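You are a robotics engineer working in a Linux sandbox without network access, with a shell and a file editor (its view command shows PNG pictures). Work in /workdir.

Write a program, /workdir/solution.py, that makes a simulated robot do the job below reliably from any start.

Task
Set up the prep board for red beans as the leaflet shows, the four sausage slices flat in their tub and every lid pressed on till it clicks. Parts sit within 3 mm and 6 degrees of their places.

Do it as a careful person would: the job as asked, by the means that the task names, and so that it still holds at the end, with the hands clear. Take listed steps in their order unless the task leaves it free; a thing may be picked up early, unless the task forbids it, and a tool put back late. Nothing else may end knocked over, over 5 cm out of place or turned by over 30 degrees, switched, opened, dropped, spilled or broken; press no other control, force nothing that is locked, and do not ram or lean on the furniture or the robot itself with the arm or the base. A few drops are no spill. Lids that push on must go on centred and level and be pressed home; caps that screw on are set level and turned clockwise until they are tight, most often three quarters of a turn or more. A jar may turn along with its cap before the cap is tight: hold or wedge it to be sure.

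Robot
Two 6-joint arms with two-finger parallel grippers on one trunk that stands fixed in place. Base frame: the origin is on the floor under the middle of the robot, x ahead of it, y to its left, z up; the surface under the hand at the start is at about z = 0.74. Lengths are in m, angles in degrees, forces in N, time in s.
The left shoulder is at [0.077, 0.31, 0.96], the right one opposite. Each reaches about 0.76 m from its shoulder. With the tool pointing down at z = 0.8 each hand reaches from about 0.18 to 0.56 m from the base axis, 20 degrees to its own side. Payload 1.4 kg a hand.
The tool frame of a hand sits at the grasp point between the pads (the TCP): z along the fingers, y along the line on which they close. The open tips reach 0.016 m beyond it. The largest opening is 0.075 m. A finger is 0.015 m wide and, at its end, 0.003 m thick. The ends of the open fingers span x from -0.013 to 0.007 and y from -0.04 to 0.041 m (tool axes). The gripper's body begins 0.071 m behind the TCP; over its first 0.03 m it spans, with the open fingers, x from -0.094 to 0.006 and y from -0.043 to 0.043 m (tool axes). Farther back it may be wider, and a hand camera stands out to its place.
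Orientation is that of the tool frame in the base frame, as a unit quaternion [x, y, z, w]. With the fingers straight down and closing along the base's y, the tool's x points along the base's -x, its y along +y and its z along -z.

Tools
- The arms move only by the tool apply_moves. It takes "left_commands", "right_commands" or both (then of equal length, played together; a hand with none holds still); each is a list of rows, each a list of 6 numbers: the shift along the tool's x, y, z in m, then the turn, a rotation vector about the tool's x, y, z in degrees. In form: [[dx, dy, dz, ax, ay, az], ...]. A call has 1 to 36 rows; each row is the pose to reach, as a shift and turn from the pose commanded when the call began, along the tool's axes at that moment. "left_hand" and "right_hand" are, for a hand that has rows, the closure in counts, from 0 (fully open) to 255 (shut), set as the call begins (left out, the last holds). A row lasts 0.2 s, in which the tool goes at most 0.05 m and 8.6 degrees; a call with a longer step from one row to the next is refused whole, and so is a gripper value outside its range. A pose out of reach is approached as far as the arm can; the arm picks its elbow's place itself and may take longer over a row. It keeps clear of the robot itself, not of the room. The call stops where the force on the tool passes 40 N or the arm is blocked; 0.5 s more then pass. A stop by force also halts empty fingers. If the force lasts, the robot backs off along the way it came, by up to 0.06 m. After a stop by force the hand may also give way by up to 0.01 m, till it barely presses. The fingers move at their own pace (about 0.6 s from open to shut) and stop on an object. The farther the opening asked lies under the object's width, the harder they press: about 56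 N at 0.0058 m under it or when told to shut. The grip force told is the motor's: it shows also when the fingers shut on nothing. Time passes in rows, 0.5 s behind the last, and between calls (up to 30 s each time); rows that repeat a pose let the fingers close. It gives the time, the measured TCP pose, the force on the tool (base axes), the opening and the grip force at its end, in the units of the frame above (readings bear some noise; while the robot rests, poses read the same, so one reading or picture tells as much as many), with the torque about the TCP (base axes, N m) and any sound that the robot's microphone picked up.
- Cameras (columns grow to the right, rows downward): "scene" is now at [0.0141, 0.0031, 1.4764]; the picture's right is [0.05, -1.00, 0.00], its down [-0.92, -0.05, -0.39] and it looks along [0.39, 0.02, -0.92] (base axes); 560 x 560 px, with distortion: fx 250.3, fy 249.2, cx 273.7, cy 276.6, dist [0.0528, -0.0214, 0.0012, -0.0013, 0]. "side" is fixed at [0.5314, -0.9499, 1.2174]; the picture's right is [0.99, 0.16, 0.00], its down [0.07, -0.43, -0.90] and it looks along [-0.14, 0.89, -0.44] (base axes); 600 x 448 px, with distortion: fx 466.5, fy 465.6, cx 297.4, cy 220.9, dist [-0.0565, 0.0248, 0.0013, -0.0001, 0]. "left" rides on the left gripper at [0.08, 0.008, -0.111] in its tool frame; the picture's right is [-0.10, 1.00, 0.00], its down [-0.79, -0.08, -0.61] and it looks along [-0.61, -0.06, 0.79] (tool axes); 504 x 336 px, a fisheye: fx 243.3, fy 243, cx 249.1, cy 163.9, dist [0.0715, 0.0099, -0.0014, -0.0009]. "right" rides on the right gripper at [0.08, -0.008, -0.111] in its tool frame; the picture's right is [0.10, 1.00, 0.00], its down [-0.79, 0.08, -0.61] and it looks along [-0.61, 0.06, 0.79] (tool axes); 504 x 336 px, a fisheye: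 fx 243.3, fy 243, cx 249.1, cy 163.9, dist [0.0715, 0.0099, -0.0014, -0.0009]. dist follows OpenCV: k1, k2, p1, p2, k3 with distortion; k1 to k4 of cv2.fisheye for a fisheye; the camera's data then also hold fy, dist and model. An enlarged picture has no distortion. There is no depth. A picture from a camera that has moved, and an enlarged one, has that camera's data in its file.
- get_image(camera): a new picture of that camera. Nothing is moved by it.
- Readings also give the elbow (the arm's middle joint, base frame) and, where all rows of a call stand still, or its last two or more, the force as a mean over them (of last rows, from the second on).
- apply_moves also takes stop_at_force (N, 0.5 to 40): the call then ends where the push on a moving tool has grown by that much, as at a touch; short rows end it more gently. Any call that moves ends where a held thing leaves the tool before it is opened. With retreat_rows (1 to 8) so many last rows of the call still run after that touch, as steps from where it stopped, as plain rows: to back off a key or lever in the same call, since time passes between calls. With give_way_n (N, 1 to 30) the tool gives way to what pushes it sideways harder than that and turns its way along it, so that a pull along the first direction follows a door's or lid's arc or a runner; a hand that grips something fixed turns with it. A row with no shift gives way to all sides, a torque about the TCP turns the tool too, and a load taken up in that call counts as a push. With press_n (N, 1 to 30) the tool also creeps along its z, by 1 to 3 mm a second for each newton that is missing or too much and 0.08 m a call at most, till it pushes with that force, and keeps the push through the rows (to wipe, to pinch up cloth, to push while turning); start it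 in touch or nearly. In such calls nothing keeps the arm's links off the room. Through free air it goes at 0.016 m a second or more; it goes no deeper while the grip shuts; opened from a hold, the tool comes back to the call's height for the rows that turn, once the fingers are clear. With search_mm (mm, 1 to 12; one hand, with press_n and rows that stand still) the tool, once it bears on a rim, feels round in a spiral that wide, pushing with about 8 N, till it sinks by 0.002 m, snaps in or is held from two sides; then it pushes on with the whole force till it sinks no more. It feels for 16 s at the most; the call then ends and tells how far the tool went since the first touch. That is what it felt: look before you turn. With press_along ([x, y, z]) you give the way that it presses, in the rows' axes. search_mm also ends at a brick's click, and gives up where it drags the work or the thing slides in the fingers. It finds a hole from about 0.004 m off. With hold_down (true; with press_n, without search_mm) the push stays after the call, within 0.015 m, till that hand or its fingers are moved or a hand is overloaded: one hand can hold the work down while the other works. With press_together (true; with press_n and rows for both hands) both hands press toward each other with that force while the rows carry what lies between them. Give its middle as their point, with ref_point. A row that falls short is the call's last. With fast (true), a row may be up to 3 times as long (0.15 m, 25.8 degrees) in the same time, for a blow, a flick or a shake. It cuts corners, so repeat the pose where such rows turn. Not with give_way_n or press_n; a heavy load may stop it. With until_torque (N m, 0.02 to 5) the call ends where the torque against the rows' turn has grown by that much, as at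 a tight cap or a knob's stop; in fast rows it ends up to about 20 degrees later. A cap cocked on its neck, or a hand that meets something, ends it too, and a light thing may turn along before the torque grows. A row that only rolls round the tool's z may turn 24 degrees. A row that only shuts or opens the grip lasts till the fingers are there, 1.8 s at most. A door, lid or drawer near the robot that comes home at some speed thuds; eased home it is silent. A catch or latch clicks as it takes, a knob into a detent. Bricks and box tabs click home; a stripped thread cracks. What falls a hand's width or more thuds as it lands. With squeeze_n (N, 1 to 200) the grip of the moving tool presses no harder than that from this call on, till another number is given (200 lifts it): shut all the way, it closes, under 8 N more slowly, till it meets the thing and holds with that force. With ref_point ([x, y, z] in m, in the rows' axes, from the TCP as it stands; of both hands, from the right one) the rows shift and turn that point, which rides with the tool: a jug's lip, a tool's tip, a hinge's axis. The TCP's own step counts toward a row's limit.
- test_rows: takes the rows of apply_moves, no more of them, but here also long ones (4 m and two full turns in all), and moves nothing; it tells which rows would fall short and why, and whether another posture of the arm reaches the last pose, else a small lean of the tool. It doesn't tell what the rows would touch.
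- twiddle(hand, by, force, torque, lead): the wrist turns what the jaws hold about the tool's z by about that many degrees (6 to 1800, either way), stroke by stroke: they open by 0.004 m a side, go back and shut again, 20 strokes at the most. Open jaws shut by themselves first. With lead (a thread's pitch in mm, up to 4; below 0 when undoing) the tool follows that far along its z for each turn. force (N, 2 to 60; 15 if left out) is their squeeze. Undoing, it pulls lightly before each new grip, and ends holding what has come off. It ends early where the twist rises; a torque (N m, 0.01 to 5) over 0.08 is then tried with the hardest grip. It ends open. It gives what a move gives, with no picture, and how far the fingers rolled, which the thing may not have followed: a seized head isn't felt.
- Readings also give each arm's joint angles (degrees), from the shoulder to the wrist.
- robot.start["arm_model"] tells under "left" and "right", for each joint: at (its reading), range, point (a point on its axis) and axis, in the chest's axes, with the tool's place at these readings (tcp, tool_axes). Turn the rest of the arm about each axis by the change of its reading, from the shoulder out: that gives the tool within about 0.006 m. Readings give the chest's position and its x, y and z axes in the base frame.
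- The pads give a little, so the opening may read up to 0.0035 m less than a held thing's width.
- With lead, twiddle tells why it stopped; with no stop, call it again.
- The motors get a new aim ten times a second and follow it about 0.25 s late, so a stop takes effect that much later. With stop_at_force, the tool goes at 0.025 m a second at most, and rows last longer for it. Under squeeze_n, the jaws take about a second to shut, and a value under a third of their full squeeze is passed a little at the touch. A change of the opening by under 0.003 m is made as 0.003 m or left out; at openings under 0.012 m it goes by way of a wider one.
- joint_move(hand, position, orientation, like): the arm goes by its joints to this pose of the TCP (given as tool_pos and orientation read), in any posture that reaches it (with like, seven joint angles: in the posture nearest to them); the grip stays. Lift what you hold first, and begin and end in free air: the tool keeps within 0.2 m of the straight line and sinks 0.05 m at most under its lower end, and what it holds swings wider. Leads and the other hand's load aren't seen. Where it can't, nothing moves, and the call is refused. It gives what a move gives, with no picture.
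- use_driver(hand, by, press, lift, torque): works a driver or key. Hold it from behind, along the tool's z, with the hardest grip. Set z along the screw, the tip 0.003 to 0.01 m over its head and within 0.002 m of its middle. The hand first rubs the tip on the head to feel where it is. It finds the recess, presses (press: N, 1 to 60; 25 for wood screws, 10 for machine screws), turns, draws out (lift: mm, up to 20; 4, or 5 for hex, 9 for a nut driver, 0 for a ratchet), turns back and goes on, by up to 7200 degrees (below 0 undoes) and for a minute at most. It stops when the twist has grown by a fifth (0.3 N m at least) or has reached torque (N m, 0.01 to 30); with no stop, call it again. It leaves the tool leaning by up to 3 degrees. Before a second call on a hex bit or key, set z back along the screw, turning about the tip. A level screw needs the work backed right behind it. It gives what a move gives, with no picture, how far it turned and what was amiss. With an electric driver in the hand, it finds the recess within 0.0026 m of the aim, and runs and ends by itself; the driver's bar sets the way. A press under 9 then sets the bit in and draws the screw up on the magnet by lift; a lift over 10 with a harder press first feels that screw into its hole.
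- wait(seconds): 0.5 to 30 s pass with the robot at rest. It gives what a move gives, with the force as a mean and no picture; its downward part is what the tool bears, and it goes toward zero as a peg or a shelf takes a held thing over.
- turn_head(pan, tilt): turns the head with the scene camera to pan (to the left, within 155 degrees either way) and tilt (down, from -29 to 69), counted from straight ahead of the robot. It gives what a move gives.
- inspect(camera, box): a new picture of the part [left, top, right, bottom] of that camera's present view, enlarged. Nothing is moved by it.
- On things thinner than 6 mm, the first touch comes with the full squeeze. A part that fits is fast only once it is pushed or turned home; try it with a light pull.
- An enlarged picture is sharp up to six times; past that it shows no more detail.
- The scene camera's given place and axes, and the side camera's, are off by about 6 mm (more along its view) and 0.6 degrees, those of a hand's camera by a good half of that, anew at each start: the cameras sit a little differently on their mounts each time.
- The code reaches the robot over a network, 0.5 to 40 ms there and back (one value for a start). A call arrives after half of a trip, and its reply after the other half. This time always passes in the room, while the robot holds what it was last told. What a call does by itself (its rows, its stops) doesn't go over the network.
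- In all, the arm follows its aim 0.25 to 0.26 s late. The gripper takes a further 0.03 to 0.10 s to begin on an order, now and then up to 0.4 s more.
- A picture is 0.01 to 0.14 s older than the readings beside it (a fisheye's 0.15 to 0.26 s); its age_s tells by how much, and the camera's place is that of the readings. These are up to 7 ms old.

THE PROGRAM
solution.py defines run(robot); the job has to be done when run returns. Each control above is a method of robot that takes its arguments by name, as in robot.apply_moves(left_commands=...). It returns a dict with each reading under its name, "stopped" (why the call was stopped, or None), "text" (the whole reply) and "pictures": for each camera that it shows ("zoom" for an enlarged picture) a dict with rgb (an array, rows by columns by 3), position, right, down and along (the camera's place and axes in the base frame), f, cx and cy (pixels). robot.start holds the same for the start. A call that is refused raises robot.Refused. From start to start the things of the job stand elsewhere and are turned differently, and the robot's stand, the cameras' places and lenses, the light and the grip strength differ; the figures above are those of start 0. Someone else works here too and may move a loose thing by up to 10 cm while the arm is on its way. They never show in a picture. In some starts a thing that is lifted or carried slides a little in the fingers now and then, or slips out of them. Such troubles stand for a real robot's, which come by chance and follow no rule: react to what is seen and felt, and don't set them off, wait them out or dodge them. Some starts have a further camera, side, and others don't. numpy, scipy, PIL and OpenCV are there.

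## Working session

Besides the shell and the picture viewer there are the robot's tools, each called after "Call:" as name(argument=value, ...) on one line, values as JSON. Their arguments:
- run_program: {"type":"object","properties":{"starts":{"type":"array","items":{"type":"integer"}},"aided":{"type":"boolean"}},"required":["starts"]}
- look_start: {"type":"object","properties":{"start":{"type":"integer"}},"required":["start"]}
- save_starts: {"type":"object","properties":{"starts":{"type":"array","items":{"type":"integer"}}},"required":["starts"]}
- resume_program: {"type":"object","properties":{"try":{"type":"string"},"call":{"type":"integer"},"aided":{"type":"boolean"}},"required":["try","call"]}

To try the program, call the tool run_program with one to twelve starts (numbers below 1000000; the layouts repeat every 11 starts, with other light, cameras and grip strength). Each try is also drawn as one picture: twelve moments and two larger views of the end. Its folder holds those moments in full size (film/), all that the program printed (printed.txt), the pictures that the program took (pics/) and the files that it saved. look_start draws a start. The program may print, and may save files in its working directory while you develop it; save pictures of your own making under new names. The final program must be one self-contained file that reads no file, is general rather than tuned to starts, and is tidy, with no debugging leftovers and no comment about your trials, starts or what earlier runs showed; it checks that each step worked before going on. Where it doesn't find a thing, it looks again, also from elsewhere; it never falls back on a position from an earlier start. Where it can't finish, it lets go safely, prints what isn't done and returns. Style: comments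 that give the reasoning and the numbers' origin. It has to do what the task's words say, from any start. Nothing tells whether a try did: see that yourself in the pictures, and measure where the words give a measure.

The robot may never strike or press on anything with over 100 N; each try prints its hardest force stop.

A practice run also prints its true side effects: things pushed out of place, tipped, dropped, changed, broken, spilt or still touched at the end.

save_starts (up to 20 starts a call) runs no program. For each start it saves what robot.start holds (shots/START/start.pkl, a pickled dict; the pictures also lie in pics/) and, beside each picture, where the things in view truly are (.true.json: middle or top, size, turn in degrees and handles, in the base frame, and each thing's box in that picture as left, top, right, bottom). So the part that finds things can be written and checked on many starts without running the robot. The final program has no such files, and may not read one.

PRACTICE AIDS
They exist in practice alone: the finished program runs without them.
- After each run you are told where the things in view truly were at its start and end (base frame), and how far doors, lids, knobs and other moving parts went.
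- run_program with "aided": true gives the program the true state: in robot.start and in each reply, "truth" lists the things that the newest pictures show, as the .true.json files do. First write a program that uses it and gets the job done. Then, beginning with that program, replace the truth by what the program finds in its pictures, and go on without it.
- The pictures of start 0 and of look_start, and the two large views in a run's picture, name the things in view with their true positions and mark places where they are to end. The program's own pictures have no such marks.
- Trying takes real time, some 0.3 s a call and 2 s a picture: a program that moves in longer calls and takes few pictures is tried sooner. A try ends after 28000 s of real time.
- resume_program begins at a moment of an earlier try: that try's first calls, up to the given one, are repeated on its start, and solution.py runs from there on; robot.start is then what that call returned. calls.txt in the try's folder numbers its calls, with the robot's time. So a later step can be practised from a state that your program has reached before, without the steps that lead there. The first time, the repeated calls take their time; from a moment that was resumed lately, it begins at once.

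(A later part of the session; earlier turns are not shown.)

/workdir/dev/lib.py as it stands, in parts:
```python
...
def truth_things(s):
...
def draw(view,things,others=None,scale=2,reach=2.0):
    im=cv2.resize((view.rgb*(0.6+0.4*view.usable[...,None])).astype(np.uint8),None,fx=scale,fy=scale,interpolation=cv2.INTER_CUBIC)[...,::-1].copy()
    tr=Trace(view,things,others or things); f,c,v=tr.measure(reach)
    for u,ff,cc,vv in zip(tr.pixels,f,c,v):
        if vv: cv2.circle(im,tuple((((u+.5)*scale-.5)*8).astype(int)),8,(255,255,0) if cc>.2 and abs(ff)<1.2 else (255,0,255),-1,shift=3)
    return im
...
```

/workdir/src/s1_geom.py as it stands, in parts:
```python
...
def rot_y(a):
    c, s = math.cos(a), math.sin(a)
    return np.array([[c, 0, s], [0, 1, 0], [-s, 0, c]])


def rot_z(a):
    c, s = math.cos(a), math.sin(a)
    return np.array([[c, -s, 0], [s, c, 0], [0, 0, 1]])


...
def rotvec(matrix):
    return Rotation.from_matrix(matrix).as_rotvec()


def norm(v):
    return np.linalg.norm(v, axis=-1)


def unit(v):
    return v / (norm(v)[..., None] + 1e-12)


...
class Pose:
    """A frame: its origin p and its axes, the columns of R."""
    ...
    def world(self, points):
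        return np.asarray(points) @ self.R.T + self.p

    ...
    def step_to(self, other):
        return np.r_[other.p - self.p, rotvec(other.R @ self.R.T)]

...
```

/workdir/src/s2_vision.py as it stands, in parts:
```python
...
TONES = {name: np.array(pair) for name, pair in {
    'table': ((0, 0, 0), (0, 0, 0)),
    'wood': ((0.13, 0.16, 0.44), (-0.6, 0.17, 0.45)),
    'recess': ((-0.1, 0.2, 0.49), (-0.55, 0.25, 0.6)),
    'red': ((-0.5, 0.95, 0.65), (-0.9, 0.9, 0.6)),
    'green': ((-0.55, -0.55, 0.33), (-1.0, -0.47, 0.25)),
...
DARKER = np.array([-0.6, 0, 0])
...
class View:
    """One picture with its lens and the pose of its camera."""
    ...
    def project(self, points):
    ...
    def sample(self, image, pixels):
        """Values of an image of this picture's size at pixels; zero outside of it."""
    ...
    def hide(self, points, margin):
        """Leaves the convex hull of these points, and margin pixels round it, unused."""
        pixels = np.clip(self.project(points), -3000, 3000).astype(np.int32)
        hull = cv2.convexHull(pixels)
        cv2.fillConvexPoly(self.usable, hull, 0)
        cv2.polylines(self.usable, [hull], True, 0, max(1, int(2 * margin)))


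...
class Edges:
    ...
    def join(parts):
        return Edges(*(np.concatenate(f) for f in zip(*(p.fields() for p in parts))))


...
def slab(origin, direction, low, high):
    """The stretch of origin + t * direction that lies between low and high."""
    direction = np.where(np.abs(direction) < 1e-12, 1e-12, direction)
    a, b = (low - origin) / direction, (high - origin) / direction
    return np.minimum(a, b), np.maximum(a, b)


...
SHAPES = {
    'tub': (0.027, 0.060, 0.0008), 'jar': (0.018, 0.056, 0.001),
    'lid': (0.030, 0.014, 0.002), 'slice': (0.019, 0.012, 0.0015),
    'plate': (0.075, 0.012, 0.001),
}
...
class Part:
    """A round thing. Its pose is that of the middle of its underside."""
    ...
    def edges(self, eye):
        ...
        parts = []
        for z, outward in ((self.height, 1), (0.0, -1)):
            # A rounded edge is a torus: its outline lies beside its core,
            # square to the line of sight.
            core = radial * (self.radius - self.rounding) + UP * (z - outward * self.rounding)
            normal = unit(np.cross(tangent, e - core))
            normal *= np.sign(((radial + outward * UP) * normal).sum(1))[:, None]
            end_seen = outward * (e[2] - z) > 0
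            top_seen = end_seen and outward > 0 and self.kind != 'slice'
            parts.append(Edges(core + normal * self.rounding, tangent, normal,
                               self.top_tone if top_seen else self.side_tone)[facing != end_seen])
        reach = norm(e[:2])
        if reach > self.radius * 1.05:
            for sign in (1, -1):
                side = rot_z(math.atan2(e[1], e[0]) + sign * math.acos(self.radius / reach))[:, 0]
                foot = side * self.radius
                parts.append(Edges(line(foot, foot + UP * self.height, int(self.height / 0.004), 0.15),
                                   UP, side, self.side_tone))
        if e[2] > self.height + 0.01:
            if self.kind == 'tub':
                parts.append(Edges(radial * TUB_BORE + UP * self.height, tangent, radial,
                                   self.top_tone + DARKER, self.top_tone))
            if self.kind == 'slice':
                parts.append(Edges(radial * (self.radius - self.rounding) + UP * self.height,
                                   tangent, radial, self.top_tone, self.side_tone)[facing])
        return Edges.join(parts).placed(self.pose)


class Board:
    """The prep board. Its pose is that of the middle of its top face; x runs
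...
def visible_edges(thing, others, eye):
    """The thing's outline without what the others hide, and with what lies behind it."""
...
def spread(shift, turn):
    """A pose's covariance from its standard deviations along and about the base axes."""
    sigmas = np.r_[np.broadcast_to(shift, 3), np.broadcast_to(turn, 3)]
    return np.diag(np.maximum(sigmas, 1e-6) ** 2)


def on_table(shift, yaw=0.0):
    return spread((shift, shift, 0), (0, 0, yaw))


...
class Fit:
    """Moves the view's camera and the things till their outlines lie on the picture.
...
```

View /workdir/pics/a.png

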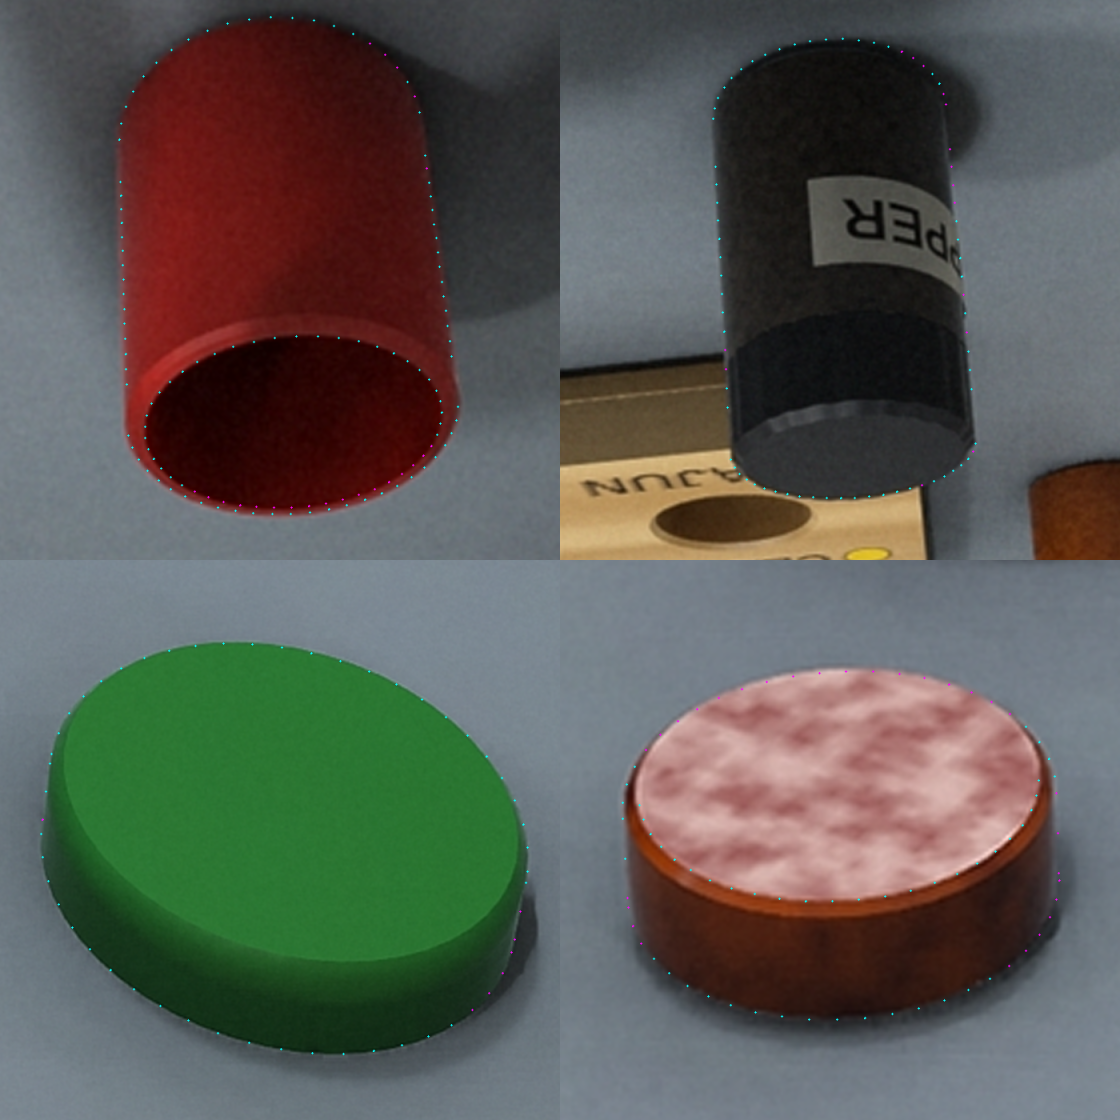

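```bash
cd /workdir/dev && python3 - <<'EOF'
p='../src/s2_vision.py'; s=open(p).read()
s=s.replace("top_seen = end_seen and outward > 0 and self.kind != 'slice'","top_seen = end_seen and outward > 0")
s=s.replace("""                                   self.top_tone + DARKER, self.top_tone))
            if self.kind == 'slice':
""","""                                   self.top_tone + DARKER, self.top_tone)[radial @ unit(e * (1, 1, 0)) > -0.5])
            if self.kind in ('slice', 'lid'):
""")
s=s.replace("'lid': (0.030, 0.014, 0.002), 'slice': (0.019, 0.012, 0.0015),","'lid': (0.030, 0.014, 0.0018), 'slice': (0.019, 0.012, 0.0012),")
s=s.replace("'tub': (0.027, 0.060, 0.0008)","'tub': (0.027, 0.060, 0.001)").replace("'plate': (0.075, 0.012, 0.001)","'plate': (0.0775, 0.012, 0.005)")
open(p,'w').write(s)
EOF
cat > ../src/s4_find.py <<'EOF'
# ---------------------------------------------------------------------------
# Finding things from the head
# ---------------------------------------------------------------------------

# What is searched: all of the table that the arms could reach.
SEARCH_X, SEARCH_Y = (0.19, 0.88), (-0.80, 0.78)


def stitch(pictures):
    """One view from several enlargements of the same picture, which differ only in scale and shift."""
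    focal = max(p['f'] for p in pictures)
    spans = [(np.array([[0, 0], p['rgb'].shape[1::-1]]) - (p['cx'], p['cy'])) * focal / p['f']
             for p in pictures]
    low, high = np.floor(np.min(spans, (0, 1))), np.ceil(np.max(spans, (0, 1)))
    size = tuple((high - low).astype(int))
    rgb, filled = np.zeros((size[1], size[0], 3), np.uint8), np.zeros(size[::-1], np.uint8)
    for p in pictures:
        k = focal / p['f']
        warp = np.array([[k, 0, -low[0] - k * p['cx']], [0, k, -low[1] - k * p['cy']]])
        inside = cv2.warpAffine(np.ones(p['rgb'].shape[:2], np.float32), warp, size) > 0.99
        rgb[inside] = cv2.warpAffine(p['rgb'], warp, size, flags=cv2.INTER_CUBIC,
                                     borderMode=cv2.BORDER_REPLICATE)[inside]
        filled[inside] = 1
    view = View(dict(pictures[0], rgb=rgb, f=focal, cx=-low[0], cy=-low[1]))
    view.usable = cv2.erode(filled, np.ones((5, 5))).astype(np.float32)
    return view


def table_grid(step, z, xs=SEARCH_X, ys=SEARCH_Y):
    x, y = np.meshgrid(np.arange(*xs, step), np.arange(*ys, step), indexing='ij')
    return np.stack([x, y, np.full_like(x, z)], -1)


def table_tone(view):
    """Most of the space before the robot is bare table."""
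    pixels = view.project(table_grid(0.015, TABLE_Z, (0.25, 0.7), (-0.4, 0.4))).reshape(-1, 2)
    return np.median(view.sample(view.tones, pixels), 0)


def likeness(tones, model):
    """How well tones (less the table's) pass for the model's, from 0 to 1."""
    difference = tones - model
    hue_slack = 0.07 + 0.2 * norm(np.asarray(model)[..., 1:])
    return np.exp(-0.5 * ((difference[..., 0] / 0.3) ** 2 + (norm(difference[..., 1:]) / hue_slack) ** 2))


def match_patch(view, z, weight, patch, headings):
    """The pose at the height z where a patch best covers the pixels that weight marks.

    patch(x, y) tells where it wants them (1) and where not (-1)."""
    step = 0.004
    grid = table_grid(step, z)
    image = view.sample(weight.astype(np.float32), view.project(grid))
    x, y = np.meshgrid(*[np.arange(-62, 63) * step] * 2, indexing='ij')
    best, pose = -np.inf, None
    for heading in headings:
        c, s = math.cos(heading), math.sin(heading)
        wanted = patch(c * x + s * y, c * y - s * x)
        kernel = (wanted > 0) / (wanted > 0).sum() - (wanted < 0) / (wanted < 0).sum()
        score = cv2.filter2D(image, -1, kernel, borderType=cv2.BORDER_CONSTANT)
        if score.max() > best:
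            best = score.max()
            pose = Pose(grid[np.unravel_index(score.argmax(), score.shape)], rot_z(heading))
    return pose, best


def find_board(view, table, others=()):
    """The wooden rectangle of the board's size; its recesses tell which way round it lies."""
    def patch(x, y):
        beyond = np.maximum(np.abs(x) - Board.HALF[0], np.abs(y) - Board.HALF[1])
        return np.where(beyond < 0, 1, np.where(beyond < 0.025, -1, 0))

    wood = likeness(view.tones - table, TONES['wood'][0])
    pose, score = match_patch(view, TABLE_Z + Board.THICKNESS, wood, patch, np.arange(0, 180, 2) * DEG)
    found = []
    for turn in (0, math.pi):
        board = Board(pose @ Pose(R=rot_z(turn)))
        Fit(view, {board: on_table(0.01, 3 * DEG)}, others, reach=1 * DEG)
        found.append((Fit(view, {board: on_table(0.003, DEG)}, others, reach=0).support[board], board))
    support, board = max(found, key=lambda pair: pair[0])
    return board if score > 0.2 and support > 0.45 else None


class Leaflet:
    """The standing leaflet. Its pose is that of the middle of its lower edge, x pointing behind it."""

    kind = 'leaflet'
    HALF_WIDTH, LENGTH, LEAN = 0.213, 0.30, 30 * DEG
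    top_tone = TONES['white'][0]

    def __init__(self, pose):
        self.pose = pose
        self.sheet = pose @ Pose(R=rot_y(self.LEAN))

    def crossing(self, starts, directions, grow=0.0):
        low, high = slab(self.sheet.local(starts), directions @ self.sheet.R,
                         np.array([0.01, -self.HALF_WIDTH, 0]), np.array([0.012, self.HALF_WIDTH, self.LENGTH]))
        return low.max(1), high.min(1)

    def hide_in(self, view):
        view.hide(self.sheet.world([(0.003, y, z) for y in (-self.HALF_WIDTH, self.HALF_WIDTH)
                                    for z in (0, self.LENGTH)]), 0)


def find_leaflet(view, table):
    """A white band of the leaflet's width with bare table before and beside it."""
    def patch(x, y):
        beyond = np.maximum(-x, np.abs(y) - Leaflet.HALF_WIDTH)
        return np.where(x > 0.03, 0, np.where(beyond < 0, 1, np.where(beyond < 0.02, -1, 0)))

    tones = view.tones - table
    white = np.clip(tones[..., 0] / 0.2, 0, 1) * (norm(tones[..., 1:]) < 0.22)
    pose, score = match_patch(view, TABLE_Z, white, patch, np.arange(-16, 17, 1) * DEG)
    return Leaflet(pose) if score > 0.35 else None


def find_wall(view):
    """The y of the wall on the left: the nearest long straight edge on that side of the table."""
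    ys = np.arange(0.40, 0.90, 0.003)
    xs = np.linspace(0.25, 0.85, 60)
    strength = np.zeros(len(ys))
    for slope in np.arange(-0.06, 0.061, 0.015):
        y = ys[:, None] + slope * (xs - 0.5)
        points = np.stack([np.broadcast_to(xs, y.shape), y, np.full_like(y, TABLE_Z)], -1)
        inner, outer = (view.sample(view.tones, view.project(points + (0, dy, 0))) for dy in (-0.008, 0.008))
        strength = np.maximum(strength, norm(np.median(outer - inner, 1)))
    strong = strength > max(0.06, 0.6 * strength.max())
    return ys[np.argmax(strong)] if strong.any() else ys[-1]


def colour_match(view, table, part, others):
    """How well the part's faces in the picture have its colours."""
    edges = visible_edges(part, others, view.pose.p)
    pixels = view.project(edges.points - 0.003 * edges.normals)
    if not len(pixels):
        return 0.0
    tones = view.sample(view.tones, pixels) - table
    models = (part.top_tone, part.side_tone, part.side_tone + DARKER)[:3 if part.kind == 'tub' else 2]
    return np.mean(np.max([likeness(tones, m) for m in models], 0))


def find_parts(view, table, kind, colour, spots, others, count=1):
    """Up to count upright parts of a kind, the clearest first, each with a score from 0 to 1.

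    Its outline is tried at all spots (places of its underside) and fitted at the best."""
    model = Part(kind, colour, Pose())
    # Its colour has to show on its top, or on the near side of an open tub.
    toward = unit((view.pose.p - spots) * (1, 1, 0))
    probe = spots + UP * model.height + (toward * model.radius - 0.01 * UP) * (kind == 'tub')
    pixels = view.project(probe)
    tones = view.sample(view.tones, pixels) - table
    keep = np.maximum(likeness(tones, model.top_tone), likeness(tones, model.side_tone)) > 0.2
    keep &= view.sample(view.usable, pixels) > 0.5
    spots, toward = spots[keep], toward[keep]
    if not len(spots):
        return []
    edges = model.edges(np.array([0.55, 0, 0.7]))[::3]
    sides = []
    for offset in (-0.002, 0.002):
        local = edges.points + offset * edges.normals
        points = (spots[:, None] + toward[:, None] * local[:, :1]
                  + np.cross(UP, toward)[:, None] * local[:, 1:2] + UP * local[:, 2:])
        sides.append(view.sample(view.tones, view.project(points)) - table)
    inner = np.maximum(likeness(sides[0], edges.inner), likeness(sides[0], model.side_tone))
    score = (np.clip(norm(sides[0] - sides[1]) / 0.25, 0, 1) * inner).mean(1)
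    found = []
    for _ in range(2 * count + 3):
        best = np.argmax(score)
        if score[best] < 0.15:
            break
        score[norm(spots - spots[best]) < 0.015] = 0
        part = Part(kind, colour, Pose(spots[best]))
        fit = Fit(view, {part: on_table(0.005)}, others, reach=0)
        if fit.seen[part] > 0.35:
            match = min(1.0, colour_match(view, table, part, others) / 0.55)
            found.append((fit.support[part] * match, part))
    chosen = []
    for quality, part in sorted(found, key=lambda pair: -pair[0]):
        if all(norm(part.pose.p - other.pose.p) > 1.7 * part.radius for _, other in chosen):
            chosen.append((quality, part))
    return chosen[:count]


EOF
cat > a8.py <<'EOF'
from lib import *
KINDS=[('plate','white',1)]+[('tub',c,1) for c in Board.ROWS['tub'][3]]+[('jar',c,1) for c in Board.ROWS['jar'][3]]+[('lid',c,1) for c in Board.ROWS['tub'][3]]+[('slice','meat',4)]
ims=[]
for s in range(11):
    t0=time.time()
    o=pickle.load(open(f'../runs/006_start{s}/out.pkl','rb')); v=stitch(o['zoom']); T=truth_things(s)
    tab=table_tone(v); b=find_board(v,tab); L=find_leaflet(v,tab)
    st=pickle.load(open(f'../shots/{s}/start.pkl','rb'))['pictures']['scene']
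    print(s,'board',np.round(T[0].pose.step_to(b.pose)[[0,1,5]]*[1e3,1e3,57],1),'leaf',np.round(L.pose.p[:2],3),round(rotvec(L.pose.R)[2]/DEG),'wall',round(find_wall(View(o['full'])),3),round(find_wall(View(st)),3),end=' ')
    spots=table_grid(.003,TABLE_Z).reshape(-1,3); ls=L.pose.local(spots); spots=spots[((ls[:,0]<0)|(abs(ls[:,1])>L.HALF_WIDTH))&(np.abs(b.pose.local(spots)[:,:2])>b.HALF).any(1)]
    found=[]; txt=[]
    for k,c,n in KINDS:
        r=find_parts(v,tab,k,c,spots,[b,L],n+1); found+=[p for q,p in r[:n]]
        txt.append(f'{c[:2]}{k[0]} {r[n-1][0]:.2f}/{r[n][0] if len(r)>n else 0:.2f}' if len(r)>=n else f'{c}{k} MISSING')
    f=Fit(v,{t:on_table(.02,.05) for t in found+[b]},found+[b,L],spread((.003,.003,.008),(.7*DEG,.7*DEG,.3*DEG)),reach=0)
    err=[min(norm(p.pose.p-t.pose.p) for p in found if (p.kind,p.colour)==(t.kind,t.colour)) for t in T[1:]]
    print('maxerr',round(max(err)*1e3,1),'cam',np.round(v.stated.step_to(v.pose)*[1e3,1e3,1e3,57,57,57],2)[2:5],round(f.overall,2),round(time.time()-t0,1)); print('    ',' '.join(txt))
    if s==5: ims.append(draw(v,found+[b],found+[b,L],scale=1.3)[60:-150])
grid(ims,1,'a')
EOF
python3 a8.py
```

```text
0 board [-10.8  -1.9  -0.4] leaf [0.71 0.06] 0 wall 0.67 0.67 maxerr 10.4 cam [ 5.78  0.09 -0.13] 0.87 4.5
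     whp 0.59/0.33 yet 0.54/0.32 grt 0.71/0.31 wht 0.64/0.35 ret 0.75/0.34 orj 0.97/0.36 blj 0.89/0.09 yej 0.68/0.41 brj 0.87/0.09 yel 0.88/0.33 grl 0.96/0.31 whl 0.77/0.50 rel 0.95/0.37 mes 0.88/0.39
1 board [-6.9  3.9  0.5] leaf [0.738 0.108] 0 wall 0.724 0.4 maxerr 13.2 cam [10.89  0.42  0.58] 0.89 4.1
     whp 0.63/0.27 yet 0.65/0.32 grt 0.55/0.32 wht 0.90/0.33 ret 0.80/0.35 orj 0.74/0.33 blj 0.89/0.14 yej 0.64/0.37 brj 0.88/0.27 yel 0.74/0.34 grl 0.96/0.26 whl 0.77/0.69 rel 0.96/0.36 mes 0.88/0.00
2 board [6.2 2.5 0.6] leaf [ 0.726 -0.036] 0 wall 0.58 0.574 maxerr 10.7 cam [4.7  0.36 0.5 ] 0.89 4.0
     whp 0.63/0.28 yet 0.71/0.33 grt 0.58/0.32 wht 0.95/0.36 ret 0.74/0.29 orj 0.89/0.45 blj 0.93/0.20 yej 0.91/0.39 brj 0.91/0.12 yel 0.95/0.56 grl 0.96/0.00 whl 0.73/0.59 rel 1.00/0.30 mes 0.95/0.47
3 board [ 0.4 -1.7 -0.2] leaf [ 0.774 -0.004] 1 wall 0.622 0.616 maxerr 4.5 cam [9.1  0.23 0.33] 0.88 4.0
     whp 0.46/0.29 yet 0.71/0.32 grt 0.55/0.32 wht 0.91/0.35 ret 0.77/0.19 orj 0.86/0.40 blj 0.93/0.09 yej 0.67/0.37 brj 0.78/0.00 yel 0.86/0.52 grl 0.96/0.29 whl 0.69/0.69 rel 1.00/0.17 mes 0.70/0.00
4 board [-2.6  7.2  0. ] leaf [ 0.718 -0.016] -3 wall 0.583 0.583 maxerr 10.8 cam [ 3.9  -0.02  0.19] 0.86 4.5
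     whp 0.49/0.27 yet 0.60/0.00 grt 0.54/0.30 wht 0.83/0.35 ret 0.73/0.32 orj 0.93/0.05 blj 0.91/0.20 yej 0.78/0.39 brj 0.71/0.09 yel 0.64/0.44 grl 0.96/0.40 whl 0.67/0.61 rel 0.96/0.37 mes 0.65/0.40
5 board [ 9.5  8.  -0.5] leaf [ 0.734 -0.032] 0 wall 0.586 0.586 maxerr 9.8 cam [10.11 -0.22  0.87] 0.9 4.6
     whp 0.46/0.28 yet 0.76/0.33 grt 0.58/0.32 wht 0.95/0.46 ret 0.77/0.33 orj 0.83/0.69 blj 0.84/0.11 yej 1.00/0.42 brj 0.86/0.09 yel 0.97/0.57 grl 0.97/0.27 whl 0.85/0.66 rel 0.97/0.26 mes 0.69/0.29
6 board [-0.8 -3.3 -0.1] leaf [ 0.718 -0.156] 0 wall 0.472 0.472 maxerr 2.9 cam [11.93  0.3   0.38] 0.89 4.8
     whp 0.54/0.22 yet 0.62/0.12 grt 0.62/0.35 wht 0.88/0.35 ret 0.63/0.40 orj 0.89/0.10 blj 0.87/0.34 yej 0.93/0.39 brj 0.72/0.00 yel 0.94/0.48 grl 0.95/0.32 whl 0.71/0.65 rel 0.95/0.45 mes 0.84/0.16
7 board [-15.4   2.3  -0.7] leaf [ 0.706 -0.04 ] 0 wall 0.574 0.58 maxerr 19.2 cam [2.59 0.34 0.1 ] 0.9 4.7
     whp 0.70/0.30 yet 0.65/0.33 grt 0.60/0.33 wht 0.94/0.73 ret 0.75/0.34 orj 0.86/0.47 blj 0.89/0.10 yej 0.87/0.46 brj 0.86/0.00 yel 0.90/0.48 grl 0.97/0.43 whl 0.88/0.69 rel 0.97/0.30 mes 0.68/0.13
8 board [-17.6   0.4  -0.6] leaf [0.75  0.108] 0 wall 0.721 0.721 maxerr 20.8 cam [3.93 0.4  0.01] 0.87 4.1
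     whp 0.65/0.19 yet 0.63/0.32 grt 0.70/0.33 wht 0.92/0.37 ret 0.75/0.32 orj 0.92/0.47 blj 0.96/0.08 yej 0.71/0.38 brj 0.91/0.14 yel 0.79/0.40 grl 0.96/0.32 whl 0.64/0.53 rel 0.96/0.24 mes 0.65/0.40
9 board [ 2.6  3.3 -0.5] leaf [ 0.706 -0.136] -5 wall 0.487 0.484 maxerr 11.4 cam [6.58 0.19 0.79] 0.88 4.4
     whp 0.85/0.24 yet 0.68/0.31 grt 0.68/0.30 wht 0.94/0.17 ret 0.70/0.32 orj 0.84/0.42 blj 0.89/0.36 yej 0.91/0.41 brj 0.79/0.00 yel 0.75/0.45 grl 0.97/0.33 whl 0.60/0.58 rel 0.87/0.29 mes 0.94/0.36
10 board [3.1 4.5 0.2] leaf [0.73 0.06] 0 wall 0.685 0.685 maxerr 10.4 cam [2.71 0.21 0.66] 0.87 3.9
     whp 0.72/0.28 yet 0.75/0.34 grt 0.52/0.31 wht 0.87/0.44 ret 0.85/0.34 orj 0.89/0.11 blj 0.99/0.12 yej 0.91/0.46 brj 0.87/0.14 yel 0.82/0.48 grl 0.97/0.43 whl 0.61/0.47 rel 0.88/0.34 mes 0.91/0.26
```

```bash
cd /workdir; ls -la . src dev; wc -l src/*
```

```text
.:
total 48
drwxr-xr-x  8 agent agent 4096 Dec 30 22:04 .
drwxr-xr-x 22 root  root  4096 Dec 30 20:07 ..
drwxr-xr-x  2 agent agent 4096 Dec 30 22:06 dev
-rw-r--r--  1 agent agent  658 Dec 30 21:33 k0.py
drwxr-xr-x  2 agent agent 4096 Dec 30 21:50 pics
drwxr-xr-x 17 agent agent 4096 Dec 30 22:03 runs
drwxr-xr-x 22 agent agent 4096 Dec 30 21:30 shots
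-rw-r--r--  1 agent agent 4488 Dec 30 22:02 solution.py
drwxr-xr-x  2 agent agent 4096 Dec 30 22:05 src
drwxr-xr-x  3 agent agent 4096 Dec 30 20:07 start0

dev:
total 3084
drwxr-xr-x 2 agent agent    4096 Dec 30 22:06 .
drwxr-xr-x 8 agent agent    4096 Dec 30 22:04 ..
-rw-r--r-- 1 agent agent    2772 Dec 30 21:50 a1.py
-rw-r--r-- 1 agent agent    1981 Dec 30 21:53 a2.py
-rw-r--r-- 1 agent agent    1292 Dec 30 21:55 a3.py
-rw-r--r-- 1 agent agent    2242 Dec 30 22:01 a4.py
-rw-r--r-- 1 agent agent    1765 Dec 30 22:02 a5.py
-rw-r--r-- 1 agent agent    1815 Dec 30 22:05 a6.py
-rw-r--r-- 1 agent agent     824 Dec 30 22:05 a7.py
-rw-r--r-- 1 agent agent    1644 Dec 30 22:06 a8.py
-rw-r--r-- 1 agent agent    3781 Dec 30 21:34 base0.py
-rw-r--r-- 1 agent agent   55884 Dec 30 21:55 cal3.pkl
-rw-r--r-- 1 agent agent    1046 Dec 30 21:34 e1.py
-rw-r--r-- 1 agent agent    1322 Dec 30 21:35 e2.py
-rw-r--r-- 1 agent agent    1247 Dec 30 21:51 e3.py
-rw-r--r-- 1 agent agent     707 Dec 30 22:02 e4.py
-rw-r--r-- 1 agent agent    1695 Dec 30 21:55 lib.py
-rwxr-xr-x 1 agent agent      57 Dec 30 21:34 mk.sh
-rw-r--r-- 1 agent agent     504 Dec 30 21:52 mont.py
-rw-r--r-- 1 agent agent 3024128 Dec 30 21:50 rect.npy

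src:
total 52
drwxr-xr-x 2 agent agent  4096 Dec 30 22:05 .
drwxr-xr-x 8 agent agent  4096 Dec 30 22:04 ..
-rw-r--r-- 1 agent agent  2358 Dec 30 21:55 s1_geom.py
-rw-r--r-- 1 agent agent 22187 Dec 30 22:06 s2_vision.py
-rw-r--r-- 1 agent agent  3741 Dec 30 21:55 s3_arm.py
-rw-r--r-- 1 agent agent  8601 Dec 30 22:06 s4_find.py
   96 src/s1_geom.py
  453 src/s2_vision.py
   85 src/s3_arm.py
  183 src/s4_find.py
  817 total
```

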